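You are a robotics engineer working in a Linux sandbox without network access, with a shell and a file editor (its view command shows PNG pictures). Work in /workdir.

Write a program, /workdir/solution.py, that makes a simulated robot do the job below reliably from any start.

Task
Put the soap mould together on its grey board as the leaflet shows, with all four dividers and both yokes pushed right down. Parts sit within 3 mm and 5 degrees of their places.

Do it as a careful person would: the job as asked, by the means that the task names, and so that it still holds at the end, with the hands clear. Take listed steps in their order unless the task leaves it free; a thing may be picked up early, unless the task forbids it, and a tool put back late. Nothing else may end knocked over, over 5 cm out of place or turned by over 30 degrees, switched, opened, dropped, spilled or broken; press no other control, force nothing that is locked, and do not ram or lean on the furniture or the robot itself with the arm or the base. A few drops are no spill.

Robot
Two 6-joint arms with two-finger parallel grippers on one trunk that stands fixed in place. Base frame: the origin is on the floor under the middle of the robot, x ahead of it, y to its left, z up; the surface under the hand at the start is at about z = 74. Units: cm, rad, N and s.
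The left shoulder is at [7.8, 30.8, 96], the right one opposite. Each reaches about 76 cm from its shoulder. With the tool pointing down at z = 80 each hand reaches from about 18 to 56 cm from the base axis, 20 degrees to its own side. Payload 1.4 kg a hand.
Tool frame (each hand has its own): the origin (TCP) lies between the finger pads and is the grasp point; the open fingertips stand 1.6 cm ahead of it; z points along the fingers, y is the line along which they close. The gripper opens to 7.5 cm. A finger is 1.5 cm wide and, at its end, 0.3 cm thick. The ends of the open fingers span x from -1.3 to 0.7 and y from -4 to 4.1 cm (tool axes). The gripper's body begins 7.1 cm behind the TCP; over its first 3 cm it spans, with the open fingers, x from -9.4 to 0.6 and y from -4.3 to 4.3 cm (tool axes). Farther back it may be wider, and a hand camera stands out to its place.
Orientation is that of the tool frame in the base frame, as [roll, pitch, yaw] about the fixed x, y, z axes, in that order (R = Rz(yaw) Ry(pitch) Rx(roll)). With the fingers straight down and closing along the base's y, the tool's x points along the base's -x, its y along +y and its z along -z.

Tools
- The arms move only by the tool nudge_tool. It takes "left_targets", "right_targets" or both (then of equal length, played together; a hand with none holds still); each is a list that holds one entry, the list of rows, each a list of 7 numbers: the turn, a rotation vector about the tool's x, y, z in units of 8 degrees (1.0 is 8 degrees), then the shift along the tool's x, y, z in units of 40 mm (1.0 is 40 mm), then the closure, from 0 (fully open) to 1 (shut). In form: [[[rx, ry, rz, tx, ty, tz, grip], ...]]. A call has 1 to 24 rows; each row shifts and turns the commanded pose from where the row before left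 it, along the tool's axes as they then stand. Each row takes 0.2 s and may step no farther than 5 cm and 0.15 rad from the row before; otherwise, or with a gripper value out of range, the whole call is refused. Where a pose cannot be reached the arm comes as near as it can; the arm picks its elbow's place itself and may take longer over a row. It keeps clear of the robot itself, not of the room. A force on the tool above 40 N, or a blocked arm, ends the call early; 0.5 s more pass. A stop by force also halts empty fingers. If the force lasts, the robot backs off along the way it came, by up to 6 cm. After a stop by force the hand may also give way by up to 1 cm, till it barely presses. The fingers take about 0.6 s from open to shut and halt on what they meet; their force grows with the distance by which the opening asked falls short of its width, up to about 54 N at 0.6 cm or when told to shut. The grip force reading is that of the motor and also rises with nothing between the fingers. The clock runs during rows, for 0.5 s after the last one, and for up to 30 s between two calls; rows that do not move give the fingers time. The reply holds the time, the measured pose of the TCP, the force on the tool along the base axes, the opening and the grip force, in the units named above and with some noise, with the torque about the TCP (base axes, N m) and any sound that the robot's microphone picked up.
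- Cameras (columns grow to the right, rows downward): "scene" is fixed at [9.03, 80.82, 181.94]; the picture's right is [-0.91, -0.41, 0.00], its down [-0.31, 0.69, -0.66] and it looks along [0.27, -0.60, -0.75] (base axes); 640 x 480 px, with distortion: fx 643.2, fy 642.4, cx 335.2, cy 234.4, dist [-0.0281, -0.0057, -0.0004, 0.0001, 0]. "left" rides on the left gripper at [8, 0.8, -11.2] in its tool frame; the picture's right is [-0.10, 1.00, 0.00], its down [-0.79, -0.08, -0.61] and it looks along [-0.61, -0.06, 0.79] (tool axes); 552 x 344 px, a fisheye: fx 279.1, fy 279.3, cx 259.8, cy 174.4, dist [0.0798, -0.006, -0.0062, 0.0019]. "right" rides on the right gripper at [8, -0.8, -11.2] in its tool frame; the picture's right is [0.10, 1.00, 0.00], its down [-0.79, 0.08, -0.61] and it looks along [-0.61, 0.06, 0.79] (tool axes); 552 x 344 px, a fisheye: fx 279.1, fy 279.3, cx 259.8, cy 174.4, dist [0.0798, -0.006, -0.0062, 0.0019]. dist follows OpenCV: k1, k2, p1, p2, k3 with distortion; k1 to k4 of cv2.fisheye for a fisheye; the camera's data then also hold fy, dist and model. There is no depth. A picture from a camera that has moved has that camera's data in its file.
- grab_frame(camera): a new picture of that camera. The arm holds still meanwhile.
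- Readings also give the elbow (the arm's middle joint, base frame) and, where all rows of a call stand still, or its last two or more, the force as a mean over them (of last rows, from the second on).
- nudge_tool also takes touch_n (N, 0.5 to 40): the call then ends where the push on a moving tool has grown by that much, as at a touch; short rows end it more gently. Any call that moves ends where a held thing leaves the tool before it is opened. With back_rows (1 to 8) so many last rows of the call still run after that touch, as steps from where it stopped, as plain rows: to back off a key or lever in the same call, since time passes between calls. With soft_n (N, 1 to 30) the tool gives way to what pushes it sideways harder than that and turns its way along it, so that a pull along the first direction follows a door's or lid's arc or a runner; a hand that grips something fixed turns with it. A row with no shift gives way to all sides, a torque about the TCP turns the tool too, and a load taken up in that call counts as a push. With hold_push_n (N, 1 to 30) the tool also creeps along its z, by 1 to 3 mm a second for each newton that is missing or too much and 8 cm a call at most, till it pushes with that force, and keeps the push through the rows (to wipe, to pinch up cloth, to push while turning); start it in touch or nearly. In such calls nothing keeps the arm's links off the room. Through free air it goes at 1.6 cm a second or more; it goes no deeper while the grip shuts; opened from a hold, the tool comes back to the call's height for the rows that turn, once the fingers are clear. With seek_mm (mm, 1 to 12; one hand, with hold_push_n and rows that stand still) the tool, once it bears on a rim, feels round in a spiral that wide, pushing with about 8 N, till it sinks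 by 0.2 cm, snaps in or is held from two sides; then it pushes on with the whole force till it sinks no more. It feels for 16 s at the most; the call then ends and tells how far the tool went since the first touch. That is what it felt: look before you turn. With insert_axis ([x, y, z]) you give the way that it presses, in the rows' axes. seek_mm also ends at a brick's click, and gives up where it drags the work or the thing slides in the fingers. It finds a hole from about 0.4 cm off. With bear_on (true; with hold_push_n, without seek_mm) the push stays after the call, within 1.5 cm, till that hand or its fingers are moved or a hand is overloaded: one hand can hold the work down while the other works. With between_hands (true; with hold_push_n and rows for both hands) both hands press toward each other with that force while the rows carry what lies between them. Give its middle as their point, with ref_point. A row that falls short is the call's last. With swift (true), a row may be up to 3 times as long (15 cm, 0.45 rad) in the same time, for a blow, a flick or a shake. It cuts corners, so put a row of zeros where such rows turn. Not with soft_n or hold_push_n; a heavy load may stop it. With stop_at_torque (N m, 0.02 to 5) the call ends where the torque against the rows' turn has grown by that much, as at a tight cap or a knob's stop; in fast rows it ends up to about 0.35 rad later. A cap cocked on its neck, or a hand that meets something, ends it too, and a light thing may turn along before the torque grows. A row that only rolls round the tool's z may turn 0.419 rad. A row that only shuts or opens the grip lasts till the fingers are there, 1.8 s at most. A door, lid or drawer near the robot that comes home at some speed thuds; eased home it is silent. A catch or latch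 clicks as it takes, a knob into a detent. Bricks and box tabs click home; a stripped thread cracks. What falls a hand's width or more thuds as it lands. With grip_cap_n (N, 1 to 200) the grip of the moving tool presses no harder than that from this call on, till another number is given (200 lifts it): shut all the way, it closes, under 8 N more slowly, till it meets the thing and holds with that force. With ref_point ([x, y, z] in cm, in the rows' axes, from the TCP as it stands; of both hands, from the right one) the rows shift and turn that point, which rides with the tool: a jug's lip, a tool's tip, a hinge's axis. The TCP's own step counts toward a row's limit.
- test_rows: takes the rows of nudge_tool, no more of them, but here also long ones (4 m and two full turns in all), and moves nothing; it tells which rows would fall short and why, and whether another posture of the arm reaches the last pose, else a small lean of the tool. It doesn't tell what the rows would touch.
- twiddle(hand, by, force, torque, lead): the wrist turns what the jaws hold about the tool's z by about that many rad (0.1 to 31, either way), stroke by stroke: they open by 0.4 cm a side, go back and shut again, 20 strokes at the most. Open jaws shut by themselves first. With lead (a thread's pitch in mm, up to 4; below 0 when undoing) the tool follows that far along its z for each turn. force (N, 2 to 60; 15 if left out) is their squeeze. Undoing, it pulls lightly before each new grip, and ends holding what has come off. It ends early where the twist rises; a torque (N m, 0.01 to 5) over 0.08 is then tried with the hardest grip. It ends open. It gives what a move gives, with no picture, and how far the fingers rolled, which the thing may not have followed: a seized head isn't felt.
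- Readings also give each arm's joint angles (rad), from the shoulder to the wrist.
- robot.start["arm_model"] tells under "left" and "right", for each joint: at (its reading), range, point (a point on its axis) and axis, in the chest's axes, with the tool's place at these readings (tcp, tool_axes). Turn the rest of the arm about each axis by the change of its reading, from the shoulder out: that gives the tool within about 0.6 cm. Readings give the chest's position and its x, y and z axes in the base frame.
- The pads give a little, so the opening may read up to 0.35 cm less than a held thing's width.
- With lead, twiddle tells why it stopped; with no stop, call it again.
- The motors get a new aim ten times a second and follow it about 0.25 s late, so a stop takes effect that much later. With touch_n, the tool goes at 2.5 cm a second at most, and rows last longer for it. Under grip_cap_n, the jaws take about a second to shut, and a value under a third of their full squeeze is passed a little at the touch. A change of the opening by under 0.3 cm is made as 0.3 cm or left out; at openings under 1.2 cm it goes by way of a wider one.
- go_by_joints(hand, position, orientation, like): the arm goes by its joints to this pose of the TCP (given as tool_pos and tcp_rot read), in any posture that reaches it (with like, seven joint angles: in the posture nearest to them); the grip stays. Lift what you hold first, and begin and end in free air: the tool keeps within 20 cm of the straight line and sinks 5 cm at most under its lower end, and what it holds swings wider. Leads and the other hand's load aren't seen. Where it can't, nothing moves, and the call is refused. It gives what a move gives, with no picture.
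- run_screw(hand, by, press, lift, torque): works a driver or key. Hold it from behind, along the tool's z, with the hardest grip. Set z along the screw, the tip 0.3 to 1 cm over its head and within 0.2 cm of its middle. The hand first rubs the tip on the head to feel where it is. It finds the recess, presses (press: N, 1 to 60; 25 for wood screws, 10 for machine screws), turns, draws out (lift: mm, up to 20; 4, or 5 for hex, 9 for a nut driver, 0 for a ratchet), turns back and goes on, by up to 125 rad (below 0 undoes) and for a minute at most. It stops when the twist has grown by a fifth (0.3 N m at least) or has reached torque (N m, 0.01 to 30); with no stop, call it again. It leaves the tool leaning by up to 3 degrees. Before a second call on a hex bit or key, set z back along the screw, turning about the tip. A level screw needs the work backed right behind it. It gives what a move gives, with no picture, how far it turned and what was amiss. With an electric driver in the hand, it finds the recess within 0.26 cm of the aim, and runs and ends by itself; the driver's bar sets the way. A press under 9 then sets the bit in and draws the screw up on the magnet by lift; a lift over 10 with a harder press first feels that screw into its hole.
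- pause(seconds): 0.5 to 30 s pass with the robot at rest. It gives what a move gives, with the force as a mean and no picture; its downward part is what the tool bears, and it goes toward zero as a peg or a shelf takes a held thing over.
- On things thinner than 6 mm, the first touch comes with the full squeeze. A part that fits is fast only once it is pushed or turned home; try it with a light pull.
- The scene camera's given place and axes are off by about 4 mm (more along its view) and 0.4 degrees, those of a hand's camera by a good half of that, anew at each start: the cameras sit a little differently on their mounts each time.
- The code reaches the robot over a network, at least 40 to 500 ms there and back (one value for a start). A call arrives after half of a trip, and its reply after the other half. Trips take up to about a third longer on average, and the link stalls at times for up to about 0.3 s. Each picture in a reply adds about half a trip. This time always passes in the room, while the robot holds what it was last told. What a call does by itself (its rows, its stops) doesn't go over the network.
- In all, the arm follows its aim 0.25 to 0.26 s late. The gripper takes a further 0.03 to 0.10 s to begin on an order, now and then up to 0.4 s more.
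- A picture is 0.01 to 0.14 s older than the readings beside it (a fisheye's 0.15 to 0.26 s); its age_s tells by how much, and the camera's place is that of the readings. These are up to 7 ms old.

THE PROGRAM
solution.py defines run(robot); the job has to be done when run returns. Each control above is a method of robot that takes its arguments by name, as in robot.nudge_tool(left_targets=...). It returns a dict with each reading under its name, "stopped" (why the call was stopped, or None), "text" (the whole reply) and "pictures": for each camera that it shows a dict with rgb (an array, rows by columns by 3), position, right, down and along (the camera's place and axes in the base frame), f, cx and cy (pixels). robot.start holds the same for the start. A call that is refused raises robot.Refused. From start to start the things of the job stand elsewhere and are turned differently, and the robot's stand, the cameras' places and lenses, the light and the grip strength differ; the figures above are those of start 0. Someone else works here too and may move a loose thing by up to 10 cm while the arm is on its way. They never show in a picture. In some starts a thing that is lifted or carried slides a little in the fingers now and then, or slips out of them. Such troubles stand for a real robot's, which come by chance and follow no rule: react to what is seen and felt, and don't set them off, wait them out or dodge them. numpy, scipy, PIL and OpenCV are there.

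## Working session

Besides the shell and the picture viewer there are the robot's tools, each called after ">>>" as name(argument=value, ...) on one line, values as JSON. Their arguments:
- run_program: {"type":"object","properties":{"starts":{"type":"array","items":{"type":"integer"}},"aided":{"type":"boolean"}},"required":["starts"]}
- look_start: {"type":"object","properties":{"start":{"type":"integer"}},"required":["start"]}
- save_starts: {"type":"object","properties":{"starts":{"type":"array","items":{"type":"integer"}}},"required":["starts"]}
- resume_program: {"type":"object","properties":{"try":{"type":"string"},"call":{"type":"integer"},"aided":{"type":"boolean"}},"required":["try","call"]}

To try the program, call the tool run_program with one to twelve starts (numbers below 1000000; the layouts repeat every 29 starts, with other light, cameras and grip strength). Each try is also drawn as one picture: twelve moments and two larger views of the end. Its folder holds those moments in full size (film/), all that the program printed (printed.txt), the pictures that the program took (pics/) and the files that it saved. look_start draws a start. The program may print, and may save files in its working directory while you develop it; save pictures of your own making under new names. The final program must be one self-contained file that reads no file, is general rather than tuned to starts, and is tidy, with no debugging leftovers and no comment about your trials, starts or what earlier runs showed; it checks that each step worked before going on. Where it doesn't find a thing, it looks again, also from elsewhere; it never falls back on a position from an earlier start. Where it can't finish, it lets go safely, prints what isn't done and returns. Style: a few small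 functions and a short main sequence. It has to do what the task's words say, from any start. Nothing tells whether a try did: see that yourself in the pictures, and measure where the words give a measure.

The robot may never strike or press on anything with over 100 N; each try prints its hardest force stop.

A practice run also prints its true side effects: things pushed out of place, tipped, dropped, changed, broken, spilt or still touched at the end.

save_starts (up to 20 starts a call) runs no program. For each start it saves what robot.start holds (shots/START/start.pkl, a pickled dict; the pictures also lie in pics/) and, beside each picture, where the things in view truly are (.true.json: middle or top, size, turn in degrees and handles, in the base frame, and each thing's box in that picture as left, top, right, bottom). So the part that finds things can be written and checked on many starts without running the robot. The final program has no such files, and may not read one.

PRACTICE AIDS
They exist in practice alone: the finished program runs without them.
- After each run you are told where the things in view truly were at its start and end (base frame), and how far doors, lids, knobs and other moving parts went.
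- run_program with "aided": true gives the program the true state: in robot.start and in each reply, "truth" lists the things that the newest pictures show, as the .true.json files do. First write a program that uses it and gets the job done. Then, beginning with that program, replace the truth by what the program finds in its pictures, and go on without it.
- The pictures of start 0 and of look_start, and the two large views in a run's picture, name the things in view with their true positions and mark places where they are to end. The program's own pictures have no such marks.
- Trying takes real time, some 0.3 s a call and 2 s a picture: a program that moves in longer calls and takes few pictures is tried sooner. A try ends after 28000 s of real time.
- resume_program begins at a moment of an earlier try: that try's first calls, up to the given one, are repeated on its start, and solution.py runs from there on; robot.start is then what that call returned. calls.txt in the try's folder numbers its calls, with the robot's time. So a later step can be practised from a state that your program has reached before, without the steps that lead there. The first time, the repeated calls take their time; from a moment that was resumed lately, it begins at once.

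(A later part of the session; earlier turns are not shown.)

```bash
cd /workdir; cat m/a_geometry.py m/b_vision.py m/c_belief.py
```

```text
"""Puts the soap mould together on its board.

The hand cameras find the board and the parts. Every picture also corrects a model of the arm
that took it, so that a held part can be set over its place to a fraction of a millimetre.
Lengths are in cm. World axes are the board's: x along it, y away from the robot, z up from the table.
"""
from collections import Counter, namedtuple
from contextlib import suppress
from itertools import permutations, product

import cv2
import numpy as np
from scipy import ndimage
from scipy.linalg import block_diag
from scipy.spatial.transform import Rotation

inv = np.linalg.inv
DEG = np.pi / 180
X, Y, Z = 0, 1, 2


class Trouble(Exception):
    """A step did not work out."""


# ---------------------------------------------------------------- poses (all may be stacked)

def shift(*xyz):
    T = np.tile(np.eye(4), np.broadcast(*xyz).shape + (1, 1))
    T[..., X, 3], T[..., Y, 3], T[..., Z, 3] = xyz
    return T


def about(axis, angle):
    T = np.tile(np.eye(4), np.shape(angle) + (1, 1))
    i, j = (axis + 1) % 3, (axis + 2) % 3
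    T[..., i, i] = T[..., j, j] = np.cos(angle)
    T[..., j, i], T[..., i, j] = np.sin(angle), -np.sin(angle)
    return T


def twist(v):
    """The pose with shift v[:3] and rotation vector v[3:]."""
    T = shift(v[..., 0], v[..., 1], v[..., 2])
    T[..., :3, :3] = Rotation.from_rotvec(v[..., 3:]).as_matrix()
    return T


def untwist(T):
    return np.concatenate([T[..., :3, 3], Rotation.from_matrix(T[..., :3, :3]).as_rotvec()], -1)


def flat(x, y, yaw, z=0.):
    return shift(x, y, z) @ about(Z, yaw)


def heading(T):
    return np.arctan2(T[..., Y, X], T[..., X, X])


def put(T, points):
    return points @ np.swapaxes(T[..., :3, :3], -1, -2) + T[..., None, :3, 3]


def length(v):
    return np.linalg.norm(v, axis=-1)


# ---------------------------------------------------------------- the arm, from its shoulder
# Joints: swing, shoulder, elbow, wrist pitch, wrist roll, tool turn.

SHOULDERS = {'right': (6, -30, 0), 'left': (6, 30, 0)}
UPPER_ARM, FOREARM, WRIST = 26.4, np.hypot(24.5, 6), 7.4
ELBOW_BEND = np.arctan2(6, 24.5)
DOWN = about(Y, np.pi)
FLANGE = DOWN @ shift(4.4, 0, 16.63)
LOWEST = np.array([-2.4, -1.4, .35, -1.5, -1.45, -2.02])
HIGHEST = np.array([2.4, 1.9, 2.9, 1.5, 1.45, 2.02])


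def wrist_pose(q):
    upper, fore, pitch = q[..., 1], q[..., 1] + q[..., 2] - ELBOW_BEND, q[..., 1:4].sum(-1) - np.pi
    out = 2 + UPPER_ARM * np.sin(upper) + FOREARM * np.sin(fore) - WRIST * np.sin(pitch)
    up = UPPER_ARM * np.cos(upper) + FOREARM * np.cos(fore) - WRIST * np.cos(pitch)
    return about(Z, q[..., 0]) @ shift(out, 0, up) @ about(Y, pitch)


def forward(q):
    return wrist_pose(q) @ about(X, q[..., 4]) @ about(Z, q[..., 5]) @ FLANGE


def backward(T, stretch=1):
    """The joint angles for a tool pose; NaN where it is too far away."""
    T = T @ inv(FLANGE)
    swing = np.arctan2(T[..., Y, 3], T[..., X, 3])
    M = about(Z, -swing) @ T
    pitch = np.arctan2(M[..., X, Z], M[..., Z, Z])
    out, up = M[..., X, 3] - 2 + WRIST * np.sin(pitch), M[..., Z, 3] + WRIST * np.cos(pitch)
    cosine = (out**2 + up**2 - UPPER_ARM**2 - FOREARM**2) / (2 * UPPER_ARM * FOREARM)
    bend = np.arccos(np.where(abs(cosine) <= stretch, np.clip(cosine, -1, 1), np.nan))
    upper = np.arctan2(out, up) - np.arctan2(FOREARM * np.sin(bend), UPPER_ARM + FOREARM * np.cos(bend))
    elbow = bend + ELBOW_BEND
    roll, turn = -np.arcsin(np.clip(M[..., Y, Z], -1, 1)), np.arctan2(M[..., Y, X], M[..., Y, Y])
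    return np.stack([swing, upper, elbow, pitch - upper - elbow + np.pi, roll, turn], -1)


def slack(q):
    """How far the nearest joint is from the end of its range (below zero: out of reach)."""
    return np.nan_to_num(np.minimum(q - LOWEST, HIGHEST - q).min(-1), nan=-1)


# A finger in slices: (z, lowest x, thickness); it reaches to x = 0.6 throughout.
FINGER = np.array([(1.6, -.7, .38), (0, -1.8, .66), (-1, -2.5, .86), (-3, -4, 1.68),
                   (-5, -6.2, 2.55), (-6, -9.4, 2.7), (-7.5, -9.4, 2.7)])
WIDE = 7.5


# ---------------------------------------------------------------- the things

TABLE, GREY, WHITE, WOOD, RED, BLUE, BROWN = range(7)


class Shape:
    """A solid made of boxes (x0, x1, y0, y1, z0, z1), each mirrored along x. Grooves face +y."""

    def __init__(self, name, colour, *boxes):
        self.name, self.colour = name, colour
        boxes = [b for x0, x1, *rest in boxes
                 for b in ([(-x1, x1, *rest)] if x0 == 0 else [(x0, x1, *rest), (-x1, -x0, *rest)])]
        self.boxes = np.array(boxes, float).reshape(-1, 3, 2)
        self.bounds = np.stack([self.boxes[..., 0].min(0), self.boxes[..., 1].max(0)], -1)
        self.half_length, self.half_width, self.height = self.bounds[:, 1]
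        self.points, self.tangents = self.edges()
        self.lines = np.unique(np.where(self.tangents, 99, self.points), axis=0, return_inverse=True)[1].ravel()

    def edges(self, step=.25):
        """Points along all edges, and the way each edge runs."""
        cuts = [np.unique(self.boxes[:, axis]) for axis in range(3)]
        cells = np.stack(np.meshgrid(*[(c[1:] + c[:-1]) / 2 for c in cuts], indexing='ij'), -1)[..., None, :]
        solid = np.pad(((cells > self.boxes[..., 0]) & (cells < self.boxes[..., 1])).all(-1).any(-1), 1)
        points, axes = [], []
        for a, b, c in (X, Y, Z), (Y, X, Z), (Z, X, Y):
            s = np.moveaxis(solid, a, 0)[1:-1]
            for i, j, k in np.argwhere(s[:, 1:, 1:] ^ s[:, :-1, 1:] ^ s[:, 1:, :-1] ^ s[:, :-1, :-1]):
                count = max(1, round((cuts[a][i + 1] - cuts[a][i]) / step))
                run = np.zeros((count, 3))
                run[:, a] = np.linspace(cuts[a][i], cuts[a][i + 1], 2 * count + 1)[1::2]
                run[:, b], run[:, c] = cuts[b][j], cuts[c][k]
                points.append(run)
                axes += [a] * count
        return np.vstack(points), np.eye(3)[axes]


BOARD = Shape('board', GREY, (0, 15.15, -9, 9, 0, 1.4), (0, 10, 7.75, 9, 1.4, 2.57), (0, 10, -9, -7.75, 1.4, 2.57),
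              (14.12, 15.15, 5.82, 9, 1.4, 2.57), (14.12, 15.15, -9, -5.82, 1.4, 2.57))
PLATE = Shape('plate', WHITE, (0, 9, -6, 6, 1.4, 2.2))
SIDE = Shape('side', WOOD, (0, 9, -.8, .8, 0, 5.5), (0, 11.33, -.8, .2, 0, 5.5), (10.55, 11.33, -.8, .8, 0, 5.5),
             (11.33, 14, -.8, .8, 0, 4.5), (13.08, 14, -.8, .8, 0, 5.5))
END = Shape('end', WOOD, (0, 6.55, -.7, .3, 0, 5.5), (.275, 6.55, -.7, .7, 0, 5.5))
LONG = Shape('long divider', WHITE, (0, 9.4, -.2, .2, 0, 2.22), (.275, 4.225, -.2, .2, 0, 4.5), (4.775, 9.4, -.2, .2, 0, 4.5))
CROSS = Shape('cross divider', BLUE, (0, 5.95, -.2, .2, 2.28, 4.5), (.275, 5.95, -.2, .2, 0, 4.5))
YOKE = Shape('yoke', RED, (0, 9.2, -.8, .8, 1.2, 3), (0, 5.98, -.8, .8, 0, 3), (7.75, 9.2, -.8, .8, 0, 3))

# Where the parts belong, in the leaflet's order.
SEATS = {SIDE: [flat(0, 6.875, np.pi, 1.4), flat(0, -6.875, 0, 1.4)],
         END: [flat(9.775, 0, 90 * DEG, 1.4), flat(-9.775, 0, -90 * DEG, 1.4)],
         LONG: [flat(0, 0, 0, 2.2)],
         CROSS: [flat(x, 0, 90 * DEG, 2.2) for x in (0, -4.5, 4.5)],
         YOKE: [flat(x, 0, 90 * DEG, 4.7) for x in (-12.2, 12.2)]}
GROOVED, DIVIDERS = (SIDE, END), (LONG, CROSS)
RACK_FLOOR = .6


# ---------------------------------------------------------------- pictures

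# Each colour as (log red/green, log blue/green, log brightness) beside the gripper's grey, and its spread.
HUES = np.array([[-.3, -.17, .75], [-.03, .05, .2], [0, -.03, 1.25], [.28, -.65, .7],
                 [.55, -.2, .1], [-1, .5, .4], [.4, -.38, 0]], np.float32)
SPREADS = np.array([[.1, .09, .45], [.07, .07, .35], [.07, .08, .35], [.1, .2, .5],
                    [.15, .12, .5], [.35, .2, .6], [.1, .12, .5]], np.float32)


def camera_pose(shot):
    T = shift(*shot['position'])
    T[:3, :3] = Rotation.from_matrix(np.column_stack([shot['right'], shot['down'], shot['along']])).as_matrix()
    return T


def sample(image, uv):
    """The image's values at these pixels (rows by columns by 2), zero outside."""
    uv = uv.astype(np.float32)
    return cv2.remap(image, uv[..., 0], uv[..., 1], cv2.INTER_LINEAR)


class Picture:
    """A hand camera's picture, with its colours told apart and the hand masked out."""

    def __init__(self, shot, arm):
        self.arm, self.q, self.pose = arm, arm.q, None
        self.rgb = shot['rgb'].astype(np.float32)
        self.focus, self.centre = np.array([shot['f'], shot['fy']]), np.array([shot['cx'], shot['cy']])
        self.bulge = [*shot['dist'][::-1], 1]
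        smooth = cv2.GaussianBlur(self.rgb, (0, 0), .6) + 2
        r, g, b = np.moveaxis(np.log(smooth / np.median(smooth[305:335, 200:330], (0, 1))), -1, 0)
        tone = np.stack([r - g, b - g, g], -1)
        odds = np.array([np.exp(-.5 * (((tone - h) / s)**2).sum(-1)) for h, s in zip(HUES, SPREADS)])
        self.clear = self.beside_hand(inv(arm.mount), arm.opening)
        self.colours = odds / (odds.sum(0) + 1e-3) * self.clear

    def pixels(self, points):
        aside = np.sqrt(points[..., X]**2 + points[..., Y]**2) + 1e-9
        angle = np.minimum(np.arctan2(aside, points[..., Z]), 1.4)
        return points[..., :2] * (angle * np.polyval(self.bulge, angle**2) / aside)[..., None] * self.focus + self.centre

    def rays(self, uv):
        xy = (uv - self.centre) / self.focus
        angle = radius = length(xy)[..., None] + 1e-9
        for _ in range(6):
            angle = radius / np.polyval(self.bulge, angle**2)
        return np.concatenate([xy * np.sin(angle) / radius, np.cos(angle)], -1)

    def beside_hand(self, tool, opening):
        solids = [list(product((-9.4, .6), np.linspace(-5, 5, 5), (-5.7, -11)))]
        for side, i in product((-1, 1), range(len(FINGER) - 1)):
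            solids.append([(x, side * (opening / 2 + y), z)
                           for z, x0, thick in FINGER[i:i + 2] for x in (x0, .6) for y in (0, thick)])
        clear = np.pad(np.ones(np.array(self.rgb.shape[:2]) - 2, np.uint8), 1)
        for corners in solids:
            cv2.fillConvexPoly(clear, cv2.convexHull(self.pixels(put(tool, np.array(corners))).astype(np.int32)), 0)
        return (ndimage.distance_transform_edt(clear) > 6).astype(np.float32)

    def at(self, image, points):
        """The values of one of this picture's layers where it shows these world points."""
        return sample(image, self.pixels(put(inv(self.pose), points)))


def cast(rays, scene):
    """For each ray from the camera: the distance to what it hits, that thing's index and a number for the face,
    which leaves the face's axis when divided by three."""
    depth, thing, face = np.full(len(rays), 1e3), np.full(len(rays), -1), np.zeros(len(rays), int)
    for index, (shape, pose) in enumerate(scene):
        eye, ways = inv(pose)[:3, 3], rays @ pose[:3, :3] + 1e-12
        a, b = (shape.bounds[:, 0] - eye) / ways, (shape.bounds[:, 1] - eye) / ways
        near = np.flatnonzero(np.minimum(a, b).max(1) < np.maximum(a, b).min(1))
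        for box in shape.boxes:
            a, b = (box[:, 0] - eye) / ways[near], (box[:, 1] - eye) / ways[near]
            enter, axis = np.minimum(a, b).max(1), np.minimum(a, b).argmax(1)
            hit = (enter > 0) & (enter < np.maximum(a, b).min(1)) & (enter < depth[near])
            i, enter, axis = near[hit], enter[hit], axis[hit]
            depth[i], thing[i] = enter, index
            face[i] = 9000 * index + axis + 3 * np.round(50 * (eye[axis] + enter * ways[i, axis]))
    return depth, thing, face


class Edges:
    """The edge points of a scene (shapes, posed in camera axes) that a picture should show."""

    def __init__(self, picture, scene, wanted):
        owner = np.concatenate([np.full(len(scene[i][0].points), i) for i in wanted])
        own = np.vstack([scene[i][0].points for i in wanted])
        spots = np.vstack([put(scene[i][1], scene[i][0].points) for i in wanted])
        ways = np.vstack([scene[i][0].tangents @ scene[i][1][:3, :3].T for i in wanted])
        uv = picture.pixels(spots)
        along = picture.pixels(spots + .01 * ways) - uv
        normal = along[:, ::-1] * [1, -1] / (length(along)[:, None] + 1e-9)
        keep = np.flatnonzero((sample(picture.clear, uv[None])[0] > .99) & (length(spots) < 60))
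        keep = keep[cast(spots[keep] / length(spots[keep])[:, None], scene)[0] > length(spots[keep]) - .03]
        beside = uv[keep, None] + normal[keep, None] * np.array([-2.2, -.15, .15, 2.2])[:, None]
        _, thing, face = cast(picture.rays(beside).reshape(-1, 3), scene)
        face, colour = face.reshape(-1, 4), np.array([s.colour for s, _ in scene] + [TABLE])[thing].reshape(-1, 4)
        self.crisp, self.outline = [(v[:, 0] == v[:, 1]) & (v[:, 1] != v[:, 2]) & (v[:, 2] == v[:, 3])
                                    for v in (face, colour)]
        self.owner, self.points, self.uv, self.normal = owner[keep], own[keep], uv[keep], normal[keep]
        self.sides = colour[:, 1:3]
        on_top = 1 * (face[:, 1:3] % 3 == Z)  # the narrow top of a blue divider is its brightest face
        self.brighter = (self.sides == BLUE).all(1) * (on_top[:, 1] - on_top[:, 0])
        line = np.concatenate([scene[i][0].lines + 1000 * i for i in wanted])[keep]
        self.weight = np.minimum(1, length(along[keep]) * 8) * 4 / np.sqrt(np.bincount(line, self.crisp)[line] + 1)

    def find(self, picture, reach):
        """How far along its normal each point's edge really lies, and the weight of that finding."""
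        if not len(self.uv):
            return np.zeros(0), np.zeros(0)
        step = .5 if reach > 3 else .25
        pad, row = int(2 / step), np.arange(len(self.uv))
        ticks = np.arange(-reach - 2, reach + 2.01, step)
        lines = self.uv[:, None] + self.normal[:, None] * ticks[:, None]
        colours = np.array([sample(layer, lines) for layer in picture.colours])
        lead = colours[self.sides[:, 0], row] - colours[self.sides[:, 1], row]
        change, ticks = lead[:, :-2 * pad] - lead[:, 2 * pad:], ticks[pad:-pad]
        nearness = np.exp(-.5 * (ticks / reach)**2) * (sample(picture.clear, lines)[:, pad:-pad] > .5)
        if reach > 3:
            best = (change * nearness).argmax(1)
            return ticks[best], self.weight * self.outline * ((change * nearness)[row, best] > .5)
        along = self.normal[:, None, ::-1] * [1, -1]
        shade = sum(sample(picture.rgb, lines + k * along) for k in (-1, 0, 1)) / 3
        rise = shade[:, pad + 3:3 - pad] - shade[:, pad - 3:-3 - pad]
        slope = length(rise) * (self.brighter[:, None] * rise.sum(-1) >= 0)
        best = (slope * nearness).argmax(1)
        peak = slope[row, best]
        crest = np.maximum(slope - .6 * peak[:, None], 0) * (abs(ticks - ticks[best, None]) < 1.6)
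        found = (self.crisp & (peak > 9) & (abs(ticks[best]) < reach)
                 & ((self.sides[:, 0] == self.sides[:, 1]) | (change[row, best] > .2)))
        return crest @ ticks / (crest.sum(1) + 1e-9), self.weight * found * np.minimum(1, peak / 30)**2


# ---------------------------------------------------------------- what is known, and how well

def spread(cm, degrees):
    """Standard deviations for a pose: three shifts and three turns."""
    return np.r_[np.broadcast_to(cm, 3), np.broadcast_to(degrees, 3) * DEG]


class Belief:
    """All unknown numbers with their covariance: a Kalman filter's state."""

    def __init__(self):
        self.x, self.P = np.zeros(0), np.zeros((0, 0))

    def add(self, sigma):
        self.x, self.P = np.r_[self.x, 0 * sigma], block_diag(self.P, np.diag(sigma**2))
        return np.arange(len(self.x) - len(sigma), len(self.x))

    def fade(self, at, sigma, keep=0.):
        self.x[at] *= keep
        self.P[at] *= keep
        self.P[:, at] *= keep
        self.loosen(at, sigma * np.sqrt(1 - keep**2))

    def loosen(self, at, sigma):
        self.P[at, at] += sigma**2


class Thing:
    """A body whose pose the pictures refine. While an arm holds it, that pose is in the tool's axes."""

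    def __init__(self, belief, shape, pose, sigma, seat=None):
        self.belief, self.shape, self.at = belief, shape, belief.add(sigma)
        self.origin, self.holder, self.seat = pose, None, seat
        self.shown, self.match, self.failures = 0, 0., []

    def reset(self, pose, sigma, holder=None):
        self.origin, self.holder = pose, holder
        self.belief.fade(self.at, sigma)

    def loosen(self, sigma):
        self.belief.loosen(self.at, sigma)

    def own_pose(self, x=None):
        change = twist((self.belief.x if x is None else x)[..., self.at])
        return change @ self.origin if self.holder else self.origin @ change

    def pose(self, x=None):
        return self.holder.tool(x=x) @ self.own_pose(x) if self.holder else self.own_pose(x)


STANDING = spread((.5, .5, .02), (.2, .1, 3))
FIXED = spread(1e-3, 1e-3)


def findings(picture, scene, wanted, reach):
    """Edge points as lines in the picture: owner, own coordinates, line normal, line offset, weight."""
    edges = Edges(picture, scene, wanted)
    offset, weight = edges.find(picture, reach)
    return edges, (edges.owner, edges.points, edges.normal, (edges.normal * edges.uv).sum(1) + offset, weight)


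def misses(picture, poses, lines):
    """How many pixels each point lies off its line, and how that changes with the pose matrix of its owner."""
    owner, points, normal, offset, _ = lines
    points = np.c_[points, np.ones(len(points))]
    spots = np.einsum('nij,nj->ni', poses[owner, :3], points)
    across = (picture.pixels(spots + 1e-4 * np.eye(4, 3, -1)[:, None]) * normal).sum(-1)
    return across[0] - offset, (((across[1:] - across[0]).T / 1e-4)[:, :, None] * points[:, None]).reshape(-1, 12)


def adjust(picture, poses_for, x, prior, lines, scale):
    """Robust Gauss-Newton steps that bring the edge points onto their lines. Gives the state and its information."""
    mean, information = prior
    for _ in range(3):
        poses = poses_for(x + 1e-5 * np.eye(len(x) + 1, len(x), -1))
        slopes = (poses[:, 1:, :3] - poses[:, :1, :3]).reshape(len(poses), len(x), 12) / 1e-5
        miss, gain = misses(picture, poses[:, 0], lines)
        J = np.zeros((len(miss), len(x)))
        for i in np.unique(lines[0]):
            J[lines[0] == i] = gain[lines[0] == i] @ slopes[i].T
        weight = lines[-1] / (1 + (miss / scale)**2)**2 / max(2 * scale, 1)**2
        H = information + J.T @ (J * weight[:, None])
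        x = x - np.linalg.solve(H, information @ (x - mean) + J.T @ (weight * miss))
    return x, H


def fit(picture, shapes, poses_for, x, prior, wanted, reach):
    """Fits the state to a picture, from coarse to fine. Also gives, by shape, the edge points due and the share found."""
    for reach in [r for r in (30, 20, 12, 6, 3) if r <= reach] + [2, 2]:
        edges, lines = findings(picture, list(zip(shapes, poses_for(x))), wanted, reach)
        x, H = adjust(picture, poses_for, x, prior, lines, reach / (2.5 if reach > 3 else 4))
    good = (abs(misses(picture, poses_for(x), lines)[0]) < .8) & (lines[-1] > 0)
    due = np.bincount(edges.owner, edges.crisp, len(shapes))
    return x, H, due, np.bincount(edges.owner, good, len(shapes)) / np.maximum(due, 1)
```

```bash
cd /workdir; cat m/d_arm.py m/e_search.py m/f_world.py
```

```text
# ---------------------------------------------------------------- an arm

FLEX = spread(.08, .2)
LAG = np.array([.3, .9, .6, .55, .52, .5]) * DEG  # how far friction keeps each moving joint behind its aim


class Arm:
    """Moves one arm, and maps its joint readings to where its tool truly is."""

    def __init__(self, robot, name, stand):
        self.robot, self.name, self.stand, self.belief = robot, name, stand, stand.belief
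        self.shoulder = shift(*np.add(SHOULDERS[name], robot.start['chest position']))
        self.offsets = self.belief.add(np.full(6, 3 * DEG))
        self.sag = self.belief.add(np.array([.9, .3]) * DEG)
        self.footing = self.belief.add(spread(1, 1.2))
        self.mounting = self.belief.add(spread(.2, .25))
        self.flex = self.belief.add(FLEX)
        self.read(robot.start)
        self.mount = inv(self.shoulder @ forward(self.q)) @ camera_pose(robot.start['pictures'][name])
        self.rest = backward(about(Z, 15 * DEG * (name == 'left')) @ shift(20, 0, 5) @ DOWN)
        self.aim, self.lead, self.q_seen = self.q, 0, self.q
        self.gap, self.load, self.tied = WIDE, None, False

    def root(self, x):
        return self.stand.pose(x) @ self.shoulder @ twist(x[..., self.footing])

    def errors(self, q, x):
        levers = FOREARM * np.sin(q[..., 1] + q[..., 2] - ELBOW_BEND), UPPER_ARM * np.sin(q[..., 1])
        sag = x[..., self.sag] * np.stack([sum(levers) / 40 - 1, levers[0] / 20 - 1], -1)
        return x[..., self.offsets] + sag @ np.eye(2, 6, 1)

    def tool(self, q=None, x=None):
        q, x = self.q if q is None else q, self.belief.x if x is None else x
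        return self.root(x) @ forward(q + self.errors(q, x)) @ twist(x[..., self.flex])

    def camera(self, q, x):
        return self.tool(q, x) @ self.mount @ twist(x[..., self.mounting])

    def joints(self, tool):
        """The readings at which the tool truly has this pose."""
        x = self.belief.x
        true = backward(inv(self.root(x)) @ tool @ inv(twist(x[self.flex])))
        return true - self.errors(true - self.errors(true, x), x)

    def read(self, reply):
        tool = shift(*reply[self.name + '_tool_pos'])
        tool[:3, :3] = Rotation.from_euler('xyz', reply[self.name + '_tcp_rot']).as_matrix()
        self.q, self.opening = backward(inv(self.shoulder) @ tool, 2), reply[self.name + '_gripper_width']

    def play(self, aims):
        """Commands these joint angles, one a row."""
        for first in range(0, len(aims), 24):
            batch = np.vstack([self.aim, aims[first:first + 24]])
            steps = untwist(inv(forward(batch[:-1])) @ forward(batch[1:]))
            rows = np.c_[steps[:, 3:] / (8 * DEG), steps[:, :3] / 4, np.full(len(steps), 1 - self.gap / WIDE)]
            try:
                reply = self.robot.nudge_tool(**{self.name + '_targets': [rows.tolist()]})
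            except self.robot.Refused as refusal:
                raise Trouble(f'the {self.name} arm refused a move') from refusal
            self.aim = batch[-1]
            self.read(reply)
            if reply['stopped'] or 'out of reach' in reply['text']:
                self.resume()
                raise Trouble(f'the {self.name} arm was stopped')

    def resume(self):
        """After a stop the commanded pose is unknown; an absolute move to where the tool is makes it known."""
        self.aim, tool = self.q, self.shoulder @ forward(self.q)
        position, orientation = tool[:3, 3].tolist(), Rotation.from_matrix(tool[:3, :3]).as_euler('xyz').tolist()
        with suppress(self.robot.Refused):
            self.read(self.robot.go_by_joints(hand=self.name, position=position, orientation=orientation))

    def follow(self, path, pace=3., free=True):
        """Runs through these joint readings at this many cm a row, leading each joint by its lag.
        What the joints then miss in free air is taken partly as an error of the command."""
        aims, start = [self.aim], self.q
        for goal in path:
            way = np.clip((goal - start) / (.1 * DEG), -1, 1)
            self.lead = LAG * way + .5 * self.lead * (1 - abs(way))
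            if abs(start + self.lead - aims[-1]).max() > .3 * DEG:
                aims.extend(stride(aims[-1], start + self.lead, 4))
            aims.extend(stride(start + self.lead, goal + self.lead, pace))
            start = goal
        self.play(np.array(aims[1:]))
        miss = untwist(inv(forward(start)) @ forward(self.q)) / spread(.6, 1.2)
        self.aim = self.aim + .4 * free * (self.q - start) / max(1, length(miss))

    def glide(self, *tools, pace=1., free=True):
        """Moves the tool through these poses along straight lines."""
        poses = [self.tool()]
        for tool in tools:
            step = untwist(inv(poses[-1]) @ tool)
            poses.extend(poses[-1] @ twist(np.linspace(0, 1, int(length(step[:3]) / 1.2) + 2)[1:, None] * step))
        path = self.joints(np.array(poses[1:]))
        if slack(path).min() < -.03:
            raise Trouble(f'the {self.name} arm does not reach')
        self.follow(path, pace, free)

    def rise(self, height):
        """Lifts the tool straight up, as far as it reaches."""
        tools = shift(0, 0, np.linspace(0, height, 21)) @ self.tool()
        self.glide(tools[max(0, np.cumprod(slack(self.joints(tools)) > .01).sum() - 1)])

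    def set_gap(self, gap):
        self.gap = gap
        self.follow([self.q], free=False)

    def picture(self):
        self.read(self.robot.pause(seconds=.5))
        return Picture(self.robot.grab_frame(camera=self.name)['pictures'][self.name], self)

    def relax(self, q):
        """What a picture told about the arm's flex holds less the farther the arm has moved since."""
        self.belief.fade(self.flex, FLEX, np.exp(-length(q - self.q_seen) / .5 - .002))
        self.q_seen = q


def stride(start, goal, pace):
    """Joint angles from start (left out) to goal, at most this many cm (or 2 degrees for each cm) apart."""
    fine = forward(np.linspace(start, goal, 9))
    steps = untwist(inv(fine[:-1]) @ fine[1:])
    count = np.ceil(8 * max(length(steps[:, :3]).max(), length(steps[:, 3:]).max() / (2 * DEG), 1e-6) / pace)
    return np.linspace(start, goal, int(count) + 1)[1:]


# ---------------------------------------------------------------- finding things

CELL = .25
TALLEST = 18.5  # of what stands on the table, the leaflet aside
CORNER = np.array([-66, -40])
GRID = np.stack(np.meshgrid(np.arange(-66, 66.1, CELL), np.arange(-40, 40.1, CELL), [0]), -1)[:, :, 0]


def rectangle(half_length, half_width, columns, rows):
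    return np.array(list(product(np.linspace(-half_length, half_length, columns),
                                 np.linspace(-half_width, half_width, rows), [0])))


def mean_at(layer, cells, yaw, points):
    """The mean of a top-view layer over a pattern of points, turned by yaw and set on each of these cells."""
    return sample(layer, cells[:, None] + put(about(Z, yaw), points)[:, :2] / CELL).mean(1)


def best_poses(likely, rate, step, count):
    """The best-rated flat poses on the likely cells of the grid, a few cm apart."""
    cells, yaws, found = np.argwhere(likely)[:30000, ::-1], np.arange(0, 180, step) * DEG, []
    scores = np.array([rate(cells, yaw) for yaw in yaws]) if len(cells) else np.zeros((0, 0))
    spots = cells * CELL + CORNER
    while scores.size and len(found) < count and scores.max() > 0:
        i, j = np.unravel_index(scores.argmax(), scores.shape)
        found.append(flat(*spots[j], yaws[i]))
        along, across = abs(put(inv(found[-1]), np.c_[spots, 0 * spots[:, 0]])[:, :2].T)
        scores[:, (along < 7) & (across < 1.5)] = 0
    return found


def spot_board(picture):
    """Where this picture, from its present pose, puts the board: a white plate in a grey frame. None if nowhere."""
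    ahead = flat(*picture.pose[:2, 3], np.arctan2(*picture.pose[1::-1, Z]) - 90 * DEG, 2) @ shift(0, 25, 0)
    white, grey, green = [picture.at(picture.colours[c], put(ahead, GRID)) for c in (WHITE, GREY, TABLE)]
    plate, rim = rectangle(8.5, 5.5, 9, 7), rectangle(14, 8, 15, 9)
    rim = rim[(abs(rim[:, X]) > 9.5) | (abs(rim[:, Y]) > 6.5)]

    def rate(cells, yaw):
        return mean_at(white - grey - green, cells, yaw, plate) + mean_at(grey - white - green, cells, yaw, rim) - .6

    found = best_poses((cv2.blur(white, (25, 25)) > .3) & (GRID[..., :2] % 1 == 0).all(-1), rate, 4, 1)
    return ahead @ found[0] @ shift(0, 0, -2) if found else None


def top_view(pictures, z, layer):
    """The mean of a layer over the pictures that show each grid point at this height."""
    total, count = 0, .3
    for picture in pictures:
        spots = put(inv(picture.pose), GRID[::4, ::4] + (0, 0, z))
        coarse = np.dstack([picture.pixels(spots), np.clip(3 - length(spots) / 20, 0, 1)]).astype(np.float32)
        fine = sample(coarse, GRID[..., :2] - CORNER)
        uv, weight = fine[..., :2], cv2.erode(sample(picture.clear, fine[..., :2]), None)[..., None] * fine[..., 2:]
        total, count = total + weight * np.atleast_3d(layer(picture, uv)), count + weight
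    return total / count


def edge_tensor(image):
    gx, gy = cv2.Scharr(image, -1, 1, 0) / 16, cv2.Scharr(image, -1, 0, 1) / 16
    return np.stack([(gx * gx).sum(-1), (gy * gy).sum(-1), (gx * gy).sum(-1)], -1)


def edge_layer(picture, uv):
    tensor = edge_tensor(sample(picture.rgb, uv))
    return tensor / (tensor[..., :1] + tensor[..., 1:2] + 40**2)


def spot_parts(pictures, shape, floor, taken):
    """Rated poses at which the pictures agree on an upright part's colour and on the edges of its top."""
    def colour(picture, uv):
        return sample(picture.colours[shape.colour] - picture.colours[TABLE], uv)

    top = floor + shape.height
    body = sum(top_view(pictures, top - down, colour) for down in (.2, .4 * shape.height))[..., 0] / 2
    edges = top_view(pictures, top, edge_layer)
    half, width = shape.half_length, shape.half_width
    patterns = rectangle(half - .3, width / 2, 15, 2), rectangle(half, width + 1.2, 9, 2), rectangle(half + 1, .1, 2, 2)

    def rate(cells, yaw):
        c, s = np.cos(yaw), np.sin(yaw)
        rims = mean_at(edges, cells, yaw, rectangle(half - .5, width, 15, 2)) @ (s * s, c * c, -2 * s * c)
        ends = mean_at(edges, cells, yaw, rectangle(half, width / 2, 2, 2)) @ (c * c, s * s, 2 * s * c)
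        inside, flanks, tips = [mean_at(body, cells, yaw, points) for points in patterns]
        return inside - .3 * flanks - .15 * tips + rims + .4 * ends - .85

    likely = (body > .1) & (body > cv2.blur(body, (33, 33)) + .1) & ~taken
    return [shift(0, 0, floor) @ pose for pose in best_poses(likely, rate, 2, 3)]


def groove_side(pictures, part):
    """Above zero if the pictures show the part's grooves on its +y face, below zero if on the other."""
    shape, evidence = part.shape, 0
    middle, step, depth = (9.78, 1.15, .6) if shape is SIDE else (0, .8, .4)
    for picture, x, side in product(pictures, {middle, -middle}, (1, -1)):
        eye = (inv(part.pose()) @ picture.pose)[:3, 3]
        spots = [(shape.half_width - depth / 2, 0)] + [(shape.half_width, z) for z in (.7, 1.5) if side * eye[Y] > 5]
        points = put(part.pose(), np.array([[(x + k * step, side * y, shape.height - z) for k in (-1, 0, 1)]
                                            for y, z in spots]))
        shade = np.log(picture.at(picture.rgb, points) + 5)
        contrast = np.minimum(length(shade[:, 1] - shade[:, 0]), length(shade[:, 1] - shade[:, 2]))
        weight = picture.at(picture.clear, points).min(1) * (20 / length(eye - (x, 0, shape.height)))**2
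        evidence += side * np.minimum(contrast, .5) @ weight
    return evidence


def spot_leaflet(pictures):
    """The pose of the leaflet's foot, a long edge with table before it (-y) and paper behind; None if not seen."""
    paper = top_view(pictures, 0, lambda p, uv: sample(p.colours[WHITE] - p.colours[TABLE], uv))[..., 0]
    line = rectangle(20, 0, 21, 1)

    def rate(cells, yaw):
        yaw -= np.pi * (yaw > np.pi / 2)
        return mean_at(paper, cells, yaw, line + (0, .6, 0)) - mean_at(paper, cells, yaw, line - (0, .6, 0)) - .7

    found = best_poses((abs(GRID[..., X]) < 15) & (abs(GRID[..., Y] - 17) < 7) & (GRID[..., X] % 1 == 0), rate, 1, 1)
    return found[0] @ about(Z, np.pi * (found[0][X, X] < 0)) if found else None


def footprints(scene, margin, cells):
    covered = np.zeros(cells.shape[:2], bool)
    for shape, pose in scene:
        covered |= (abs(put(inv(pose), cells)[..., :2]) < shape.bounds[:2, 1] + margin).all(-1)
    return covered


def carve(pictures, scene):
    """For each square cm, how high something other than this scene may stand there."""
    cells = GRID[::4, ::4]
    heights = np.full(cells.shape[:2], TALLEST)
    for picture in pictures:
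        table = cv2.erode(picture.colours[TABLE], None)
        for z in 14, 11, 8, 5, 2.5, 0:
            heights[(picture.at(table, cells + (0, 0, z)) > .7) & (heights > z)] = z
    bare = ndimage.binary_opening(heights == 0, np.ones((3, 3)))
    rows, columns = np.nonzero(bare)
    heights[np.cumsum(bare, 0) == 0] = 0
    heights[footprints(scene, 2.5, cells)] = 0
    heights = ndimage.grey_opening(heights, 2)
    heights[footprints([(s, pose) for s, pose in scene if s in DIVIDERS], (-2.5, 2.5), cells)] = 2
    leaflet = spot_leaflet(pictures)
    if leaflet is not None:
        along, behind = np.moveaxis(put(inv(leaflet), cells)[..., :2], -1, 0)
        heights = np.where((abs(along) < 22) & (behind > -.5), np.minimum(3.5 * behind + 1, 30), heights)
    heights[rows.max() + 2:] = heights[:, columns.max() + 2:] = heights[:, :columns.min()] = 99
    return heights


# ---------------------------------------------------------------- the table as the robot knows it

TABLE_HEIGHT = 74
BODY = np.array([[(-15, 14.5), (-42, 42), (80, 85)], [(-15, 12), (-37, -23), (80, 100)], [(-15, 12), (23, 37), (80, 100)]])
GUARDED = np.array([(-15, 16.8), (-43.8, 43.8), (78, 85.5)])  # the robot keeps its hands out of this box
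PARKED_HAND = np.array([(-10, 10), (-6, 6), (-30, 2)])
FIELD_X, FIELD_Y, FIELD_Z = np.arange(-66, 67), np.arange(-40, 41), np.arange(46)


def box_distance(points, box):
    outside = abs(points - box.mean(1)) - (box[:, 1] - box[:, 0]) / 2
    return length(np.maximum(outside, 0)) + np.minimum(outside.max(-1), 0)


class World:
    def __init__(self, robot):
        self.belief = Belief()
        self.stand = Thing(self.belief, None, shift(0, 0, -TABLE_HEIGHT), spread((3, 3, .3), (.01, .01, 5)))
        self.arms = [Arm(robot, name, self.stand) for name in SHOULDERS]
        self.board = [Thing(self.belief, shape, np.eye(4), FIXED) for shape in (BOARD, PLATE)]
        self.parts, self.last_seen = [], []
        self.set_heights(np.full((len(FIELD_Y), len(FIELD_X)), TALLEST))

    def set_heights(self, heights):
        """Takes the heights of all that isn't part of the job, and keeps the distance to it."""
        solid = FIELD_Z < heights.T[..., None]
        self.heights = heights
        self.field = ndimage.distance_transform_edt(~solid) - ndimage.distance_transform_edt(solid) - .5

    def forget(self, part):
        self.last_seen.append(part.pose()[:3, 3])
        self.parts.remove(part)

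    def distance(self, points, arm, ignore=()):
        """From each point to the nearest thing other than this arm and its load."""
        corner = FIELD_X[0], FIELD_Y[0], 0
        room = ndimage.map_coordinates(self.field, (points - corner).T, order=1, mode='nearest')
        boxes = [(self.stand.pose(), box) for box in BODY]
        boxes += [(a.tool(a.rest), PARKED_HAND) for a in self.arms if a is not arm]
        for pose, box in boxes:
            room = np.minimum(room, box_distance(put(inv(pose), points), box))
        low = points[:, Z] < 12
        boxes = [(np.eye(4), box) for thing in self.board for box in thing.shape.boxes]
        boxes += [(p.pose(), p.shape.bounds) for p in self.parts if not p.holder and p not in ignore]
        near = [box_distance(put(inv(pose), points[low]), box) for pose, box in boxes]
        room[low] = np.min(near + [room[low], points[low, Z]], 0)
        return room

    def learn(self, picture, reach=12, trust=1., start=None):
        """Corrects the arm's model and the poses of all things in view. Tells whether the picture fitted."""
        things, belief, arm = self.board + self.parts, self.belief, picture.arm

        def poses_for(x):
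            eye = inv(arm.camera(picture.q, x))
            return np.array([eye @ t.pose(x) for t in things])

        arm.relax(picture.q)
        known = inv(belief.P)
        x, H, due, match = fit(picture, [t.shape for t in things], poses_for, belief.x if start is None else start,
                               (belief.x, known), range(len(things)), reach)
        for thing, count, share in zip(things, due, match):
            thing.shown, thing.match = count, share
        fitted = due @ match > max(40, .35 * due.sum())
        if fitted:
            belief.x, belief.P = x, inv(known + trust * (H - known))
        picture.pose = arm.camera(picture.q, belief.x)
        return fitted

    def find_board(self, picture, first):
        """Ties an arm to the board by a picture that shows it. The first one sets the world's axes."""
        arm, start, origin = picture.arm, self.belief.x.copy(), self.stand.origin
        picture.pose = arm.camera(picture.q, start)
        board = spot_board(picture)
        if board is None:
            return False
        away = board[:3, 3] - self.stand.pose()[:3, 3] if first else np.eye(3)[Y]
        board = board @ about(Z, np.pi * (board[:2, Y] @ away[:2] < 0))
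        if first:
            self.stand.origin = inv(board) @ origin
        else:
            root = arm.root(start)
            start[arm.footing] = untwist(twist(start[arm.footing]) @ inv(root) @ inv(board) @ root)
        arm.tied = self.learn(picture, 30, .003, start)
        if not arm.tied:
            self.stand.origin = origin
        return arm.tied
```

```bash
cd /workdir; cat m/g_plan.py m/h_survey.py m/i_choice.py
```

```text
# ---------------------------------------------------------------- planning motions

def hand_balls(gap, step):
    """The hand as balls (x, y, z, radius) in the tool's axes, with their safety margins."""
    balls = []
    for z in np.arange(1.6, -6, -2 * step):
        x0, thick = [np.interp(-z, -FINGER[:, 0], FINGER[:, i]) for i in (1, 2)]
        balls += [(x, side * (gap / 2 + thick), z, .1) for side in (-1, 1)
                  for x in np.linspace(x0, .6, 2 + int((.6 - x0) / step / (1 if z > -2 else 2)))]
    balls += [(x, y, -8, 1.8) for x in (-8.5, -4.4, -.3) for y in (-3.5, 0, 3.5)]
    balls += [(8.3, 0, -11.6, 2.5), (4, 0, -12, 1.5), (-4.4, 0, -12, 4), (-4.4, 0, -16.6, 3.8)]
    return np.array(balls)


WRIST_BALLS = np.array([(3.5, 0, 0, 3.8), (6.5, 0, 0, 3.8), (0, 0, WRIST, 4.5)])


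def load_balls(shape, pose):
    xs = np.linspace(-1, 1, int(shape.half_length) + 2) * shape.half_length
    corners = np.array(list(product(xs, [0], (.6, shape.height - .6))))
    return np.c_[put(pose, corners), np.full(len(corners), .8)]


def clearance(world, arm, q, balls, ignore=()):
    """The room that the hand has at each of these joint readings; -9 where it cannot be there."""
    room, fine = np.full(q.shape[:-1], -9.), slack(q) > -.02
    if fine.any():
        q, x = q[fine], world.belief.x
        wrist = arm.root(x) @ wrist_pose(q + arm.errors(q, x))
        centres = np.hstack([put(arm.tool(q), balls[:, :3]), put(wrist, WRIST_BALLS[:, :3])])
        distance = world.distance(centres.reshape(-1, 3), arm, ignore).reshape(len(q), -1)
        guard = box_distance(put(arm.shoulder @ forward(q), balls[:, :3]), GUARDED) - balls[:, 3]
        room[fine] = np.c_[distance - np.r_[balls[:, 3], WRIST_BALLS[:, 3]], 2 * guard].min(1)
    return room


def route(world, arm, start, goal, balls):
    """Joint readings that lead from start to goal through two turning points, with as much room as can be found."""
    ends, random = np.array([start, goal]), np.random.default_rng(0)
    tools, outward = forward(ends), np.c_[np.cos(ends[:, 0]), np.sin(ends[:, 0])]
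    fractions = np.linspace(0, 1, 9)[1:, None, None, None]

    def rate(choices):
        """A choice moves each end inward and upward, and some way toward the other end."""
        inward, up, toward = np.moveaxis(choices, -1, 0)
        vias = backward(shift(-inward * outward[:, 0], -inward * outward[:, 1], up) @ tools)
        vias += toward[..., None] * np.array([vias[:, 1], vias[:, 0]]).swapaxes(0, 1) - toward[..., None] * vias
        points = np.concatenate([np.tile(start, (len(vias), 1, 1)), vias, np.tile(goal, (len(vias), 1, 1))], 1)
        legs = np.diff(points, axis=1)
        middle = points[:, 1] + np.linspace(0, 1, 17)[:, None, None] * legs[:, 1]
        samples = np.vstack([(points[:, :3:2] + fractions * legs[:, ::2]).swapaxes(1, 2).reshape(16, -1, 6), middle])
        room = clearance(world, arm, samples, balls)
        cost = np.exp(-room / .7).sum(0) + .3 * np.nansum(length(legs), 1) + .05 * up.sum(1)
        return cost, room.min(0), points[:, 1:]

    best = np.array([(0, 0, .3)] * 2)
    cost, room, path = [v[0] for v in rate(best[None])]
    for scale in (1, .6, .35) if room < 2.5 else ():
        choices = best + scale * random.normal((2, 3, -.1), (5, 4, .15), (40, 2, 3))
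        choices[..., 2] = np.clip(choices[..., 2], 0, .5)
        costs, rooms, paths = rate(choices)
        if costs.min() < cost:
            cost, room, path, best = [v[costs.argmin()] for v in (costs, rooms, paths, choices)]
    return path, room


def travel(world, arm, goal):
    balls = hand_balls(arm.gap, 1.5)
    if arm.load:
        balls = np.vstack([balls, load_balls(arm.load.shape, arm.load.own_pose())])
    path, room = route(world, arm, arm.q, goal, balls)
    if room < min(0, clearance(world, arm, np.array([arm.q, goal]), balls).min()) - .3:
        raise Trouble(f'no free way for the {arm.name} arm')
    arm.follow(path, 2.5 if arm.load else 4)


def viewpoint(world, arm, target, distance, turn=0.):
    """Joint readings from which the camera sees the target beyond the fingers, or None."""
    farther, lean, aside = np.array(list(product((1, 1.15, 1.3, 1.5), range(-20, 51, 5), range(-60, 61, 20)))).T
    way = target - arm.root(world.belief.x)[:3, 3]
    sight = about(Y, -20 * DEG)
    tools = (shift(*target) @ about(Z, np.arctan2(way[Y], way[X]) + turn + aside * DEG) @ about(Y, -lean * DEG) @ sight
             @ shift(0, 0, distance * farther) @ inv(sight) @ DOWN @ shift(*-arm.mount[:3, 3]))
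    q = arm.joints(tools)
    cost = abs(lean) / 20 + 4 * farther + abs(aside) / 40
    cost[(slack(q) < .05) | (clearance(world, arm, q, hand_balls(WIDE, 1.5)) < .7)] = np.inf
    return q[cost.argmin()] if np.isfinite(cost.min()) else None


def park(world, *arms):
    for arm in arms:
        if length(arm.q - arm.rest) > .2:
            travel(world, arm, arm.rest)


def call_up(world, arm, goal):
    """Takes the other arm out of the way, then sends this one to its goal."""
    park(world, *[other for other in world.arms if other is not arm])
    travel(world, arm, goal)


# ---------------------------------------------------------------- the survey

SURVEY = [(0, 0, 0), (10, -13, 30), (32, -14, 0), (33, 2, -30), (26, 12, 30), (4, 11, -20),
          (-12, -12, -30), (-32, -13, 0), (-38, 3, 30), (-28, 14, 0), (-18, 4, -40)]


def look(world, arm, target, distance=30, turn=0.):
    """A picture of the target, or None where this arm can't get one."""
    q = viewpoint(world, arm, np.array(target, float), distance, turn)
    if q is not None:
        call_up(world, arm, q)
        return arm.picture()


def find_board(world, arm):
    """Looks from where the hand is, then round the table in front of the robot."""
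    if world.find_board(arm.picture(), True):
        return
    for x, y in product((40, 52, 30), (-10, -35, 10)):
        picture = look(world, arm, (x, y, 0), 36)
        if picture and world.find_board(picture, True):
            return
    raise Trouble('the board was not found')


def reach_to(world, arm, spot):
    return length(arm.root(world.belief.x)[:2, 3] - spot[:2])


def look_round(world, spots):
    """Pictures of these spots (x, y, turn of the hand), each by the nearest arm that is tied to the board."""
    arms, pictures = [arm for arm in world.arms if arm.tied], []
    for arm, spot in product(arms, spots):
        if arm is min(arms, key=lambda other: reach_to(world, other, spot)):
            pictures += sight(world, arm, spot)
    return pictures


def sight(world, arm, spot):
    picture = look(world, arm, (*spot[:2], 2), 30, spot[2] * DEG)
    if picture:
        world.learn(picture, 20, .01)
    return [picture] if picture else []


def survey(world):
    right, left = world.arms
    find_board(world, right)
    nearer_left = [spot for spot in SURVEY if reach_to(world, left, spot) < reach_to(world, right, spot)]
    pictures = look_round(world, [spot for spot in SURVEY if spot not in nearer_left])
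    for turn in (0, -40, 40) if nearer_left else ():
        picture = look(world, left, (-3, 0, 0), 32, turn * DEG)
        if picture and world.find_board(picture, False):
            pictures.append(picture)
            break
    return pictures + look_round(world, nearer_left)


def standing(shape):
    return spread((.5, .5, .1), (2, .5, 3)) if shape in DIVIDERS else STANDING


def missing(world):
    return [shape for shape, seats in SEATS.items() for _ in seats[sum(p.shape is shape for p in world.parts):]]


def free_seats(world, shape):
    return [seat for seat in SEATS[shape] if not any(p.seat is seat for p in world.parts)]


def examine(world, pictures, parts, reach, trust):
    """Learns from these pictures, and gives for each part the share of its edges that they showed."""
    due, found = np.ones(len(parts)), np.zeros(len(parts))
    for picture in pictures:
        world.learn(picture, reach, trust)
        due, found = due + [p.shown for p in parts], found + [p.shown * p.match for p in parts]
    return found / due


def try_parts(world, pictures, guesses):
    """Keeps those of the guessed parts (shape, pose, seat) that the pictures bear out."""
    new = [Thing(world.belief, shape, pose, standing(shape) if seat is None else LET_GO, seat)
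           for shape, pose, seat in guesses]
    world.parts += new
    for reach, trust in ((12, .01), (6, .03), (3, 1)) if new else ():
        for part, share in zip(new, examine(world, pictures, new, reach, trust)):
            if part.shape in GROOVED and part.seat is None and groove_side(pictures, part) < 0:
                part.reset(part.pose() @ about(Z, np.pi), STANDING / 2)
            note('  guess', reach, part.shape.name, round(share, 2), part.pose()[:3, 3]) if len(new) < 5 else 0  # dev
            if share < .4 and reach == 3:
                world.parts.remove(part)


def find_parts(world, pictures):
    """Adds the parts that are still missing, as far as these pictures show them standing loose."""
    guesses, taken = [], [(p.shape, p.pose()) for p in world.parts]
    for shape, count in Counter(missing(world)).items():
        poses = spot_parts(pictures, shape, RACK_FLOOR * (shape in DIVIDERS), footprints(taken, 1, GRID))[:count]
        guesses += [(shape, pose, None) for pose in poses]
        taken += [(shape, pose) for pose in poses if shape in GROOVED]
    try_parts(world, pictures, guesses)


def take_stock(world):
    """Finds the board, the parts and what stands in the way."""
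    pictures = survey(world)
    for picture in pictures:
        world.learn(picture, 6, .03)
    find_parts(world, pictures)
    world.set_heights(carve(pictures, [(t.shape, t.pose()) for t in world.board + world.parts]))


def search(world):
    """Looks for missing parts: round where they were last seen, then all over the table."""
    near = [(x + dx, y + dy, turn) for x, y, _ in world.last_seen[-1:]
            for dx, dy, turn in ((0, 0, 0), (8, -4, 40), (-8, 3, -40))]
    pictures, known = [], list(world.parts)
    for spots in near, SURVEY:
        if missing(world):
            pictures += look_round(world, spots)
            for shape, seat in [(shape, seat) for shape in SEATS for seat in free_seats(world, shape)]:
                if shape in missing(world):
                    try_parts(world, pictures, [(shape, seat, seat)])
            find_parts(world, pictures)
    found = [(p.shape, p.pose()) for p in world.parts if p not in known and p.shape not in DIVIDERS]
    world.set_heights(np.where(footprints(found, 2.5, GRID[::4, ::4]), 0, world.heights))
    if missing(world):
        raise Trouble(f'the search did not find every {missing(world)[0].name}')
# ---------------------------------------------------------------- choosing what to do next

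# How far from its near end the fingers may take a part and how far below its top (best first), and their play on letting go.
HOLDS = {SIDE: ((9, 7.5, 6), (2, 1.2, .4), 1.6), END: ((4.8, 3.3), (2.2, 1.3, .4), 1.6), LONG: ((5.6, 4.3), (1.2, .6), 1.2),
         CROSS: ((2.4, 1.7), (1.2, .6), 1.2), YOKE: ((6, 5), (.7, 0), .35)}
# The heights over its seat at which a part can catch on its way down, and which parts take it.
LEDGES = {SIDE: [1.15], END: [5.5], LONG: [4.7], CROSS: [4.7, 2.25], YOKE: [2.2, 1.2]}
RECEIVERS = {SIDE: None, END: SIDE, LONG: END, CROSS: LONG, YOKE: SIDE}
HOVER, SLANT = 5, 4 * DEG
# Ways to come down on a part: the hand's sideways lean, the play between the fingers, and how awkward that is.
APPROACHES = [(tip * DEG, play + abs(tip) / 25, abs(tip) / 7 + 4 - 2 * play)
              for play in (2, 1.1) for tip in (0, -10, 10, -20, 20)]
Move = namedtuple('Move', 'cost part arm grasp tip gap goal seat')


def grasps(shape):
    """Tool poses in a part's axes, and how awkward each is."""
    spots, depths, _ = HOLDS[shape]
    flip, spot, depth, lean = np.array(list(product((0, 180), range(len(spots)), range(len(depths)), range(-20, 41, 5)))).T
    tcp = shift(np.take(spots, spot) - shape.half_length, 0, shape.height - np.take(depths, depth))
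    return about(Z, flip * DEG) @ tcp @ about(Y, -lean * DEG) @ DOWN, .6 * spot + 2 * depth + ((lean - 7) / 15)**2


def tipped(pose, tip):
    """The pose leant about the x axis through its own origin."""
    origin = shift(*np.moveaxis(pose[..., :3, 3], -1, 0))
    return origin @ about(X, tip) @ inv(origin) @ pose


def strain(world, arm, part, tools, rise, play):
    """How hard it is for the hand to be at each of these poses and to rise from it; infinite where it can't."""
    q = arm.joints(np.array([tools, shift(0, 0, rise) @ tools]))
    stretched = np.exp(-((q[..., 2] - ELBOW_BEND) / .45)**2)
    cost = np.where(slack(q) > .04, 3 * np.exp(-slack(q) / .1) + 4 * stretched, np.inf).sum(0)
    fine = np.isfinite(cost)
    room = clearance(world, arm, q[:, fine], hand_balls(2 * part.shape.half_width + play, .75), [part]).min(0)
    cost[fine] += np.where(room > -.05, 3 * np.exp(-room / .4), np.inf)
    return cost


def shelves(world, part):
    """Poses in which a part can stand on the plate while the grip is changed."""
    poses = np.array([flat(0, y, yaw * DEG, PLATE.height) for y in (0, -2, 2) for yaw in range(-180, 180, 10)])
    ends = put(poses, load_balls(part.shape, shift(0, 0, 0))[:, :3])
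    beside = [box_distance(put(inv(p.pose()), ends), p.shape.bounds) for p in world.parts if p.seat is not None]
    return poses[np.min(beside + [6.1 - abs(ends[..., Y])], (0, 2)) > 1.3]


def ways_in(shape, seat):
    """Poses in which a part may be put into its seat, and how awkward each is. A side may lean, for more reach."""
    if shape is SIDE:
        tips = np.array([0, 3, 5, 7])
        return tipped(seat, tips * DEG), .8 * tips
    flips = np.array([0] if shape is END else [0, np.pi])
    return seat @ about(Z, flips), 0 * flips


def moves(world, part, seats):
    """The best first move toward each seat: straight there, or to the plate for a change of grip."""
    shape, arms = part.shape, [arm for arm in world.arms if arm.tied]
    holds, awkward = grasps(shape)

    def strains(tools, rise, play):
        return np.array([strain(world, arm, part, tools, rise, play) for arm in arms])

    picks = np.array([strains(part.pose() @ tipped(holds, tip), HOVER, play) + extra for tip, play, extra in APPROACHES])
    for failure in part.failures:
        picks[:, arms.index(failure.arm)] += 5 * np.exp(-np.linalg.norm(holds - failure.grasp, axis=(1, 2)))
    take, found, stops = (picks.min(0) + awkward)[:, None], [], None
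    for seat in seats:
        goals, extra = ways_in(shape, seat)
        place = np.max([strains(goals[:, None] @ holds @ about(Y, -slant), LEDGES[shape][0] + 1.5, HOLDS[shape][2])
                        for slant in {0, SLANT * (shape is SIDE)}], 0) + extra[:, None]
        cost = take + place
        if cost.min() > 12 and shape in GROOVED:
            if stops is None:
                stops = shelves(world, part)
                there = strains(stops[:, None] @ holds, HOVER, 2)
            detour = take + there + (there + awkward + place.min(1)[:, None]).min((0, 2))[:, None] + 10
            if detour.size and detour.min() < cost.min():
                cost, goals, seat = detour, stops, None
        a, g, h = np.unravel_index(cost.argmin(), cost.shape)
        tip, play, _ = APPROACHES[picks[:, a, h].argmin()]
        found.append(Move(cost.min(), part, arms[a], holds[h], tip, 2 * shape.half_width + play, goals[g], seat))
    return found


def next_move(world, shape):
    """The move toward the first free seat, with the loose parts shared out among the free seats in the easiest way."""
    seats = free_seats(world, shape)
    table = [moves(world, p, seats) for p in world.parts if p.shape is shape and p.seat is None]
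    shares = [[table[i][j] for j, i in enumerate(order)] for order in permutations(range(len(table)))]
    best = min(shares, key=lambda share: sum(min(m.cost, 99) for m in share) + .01 * min(share[0].cost, 99))
    if np.isinf(best[0].cost):
        raise Trouble(f'no way to bring a {shape.name} to its place')
    return best[0]
```

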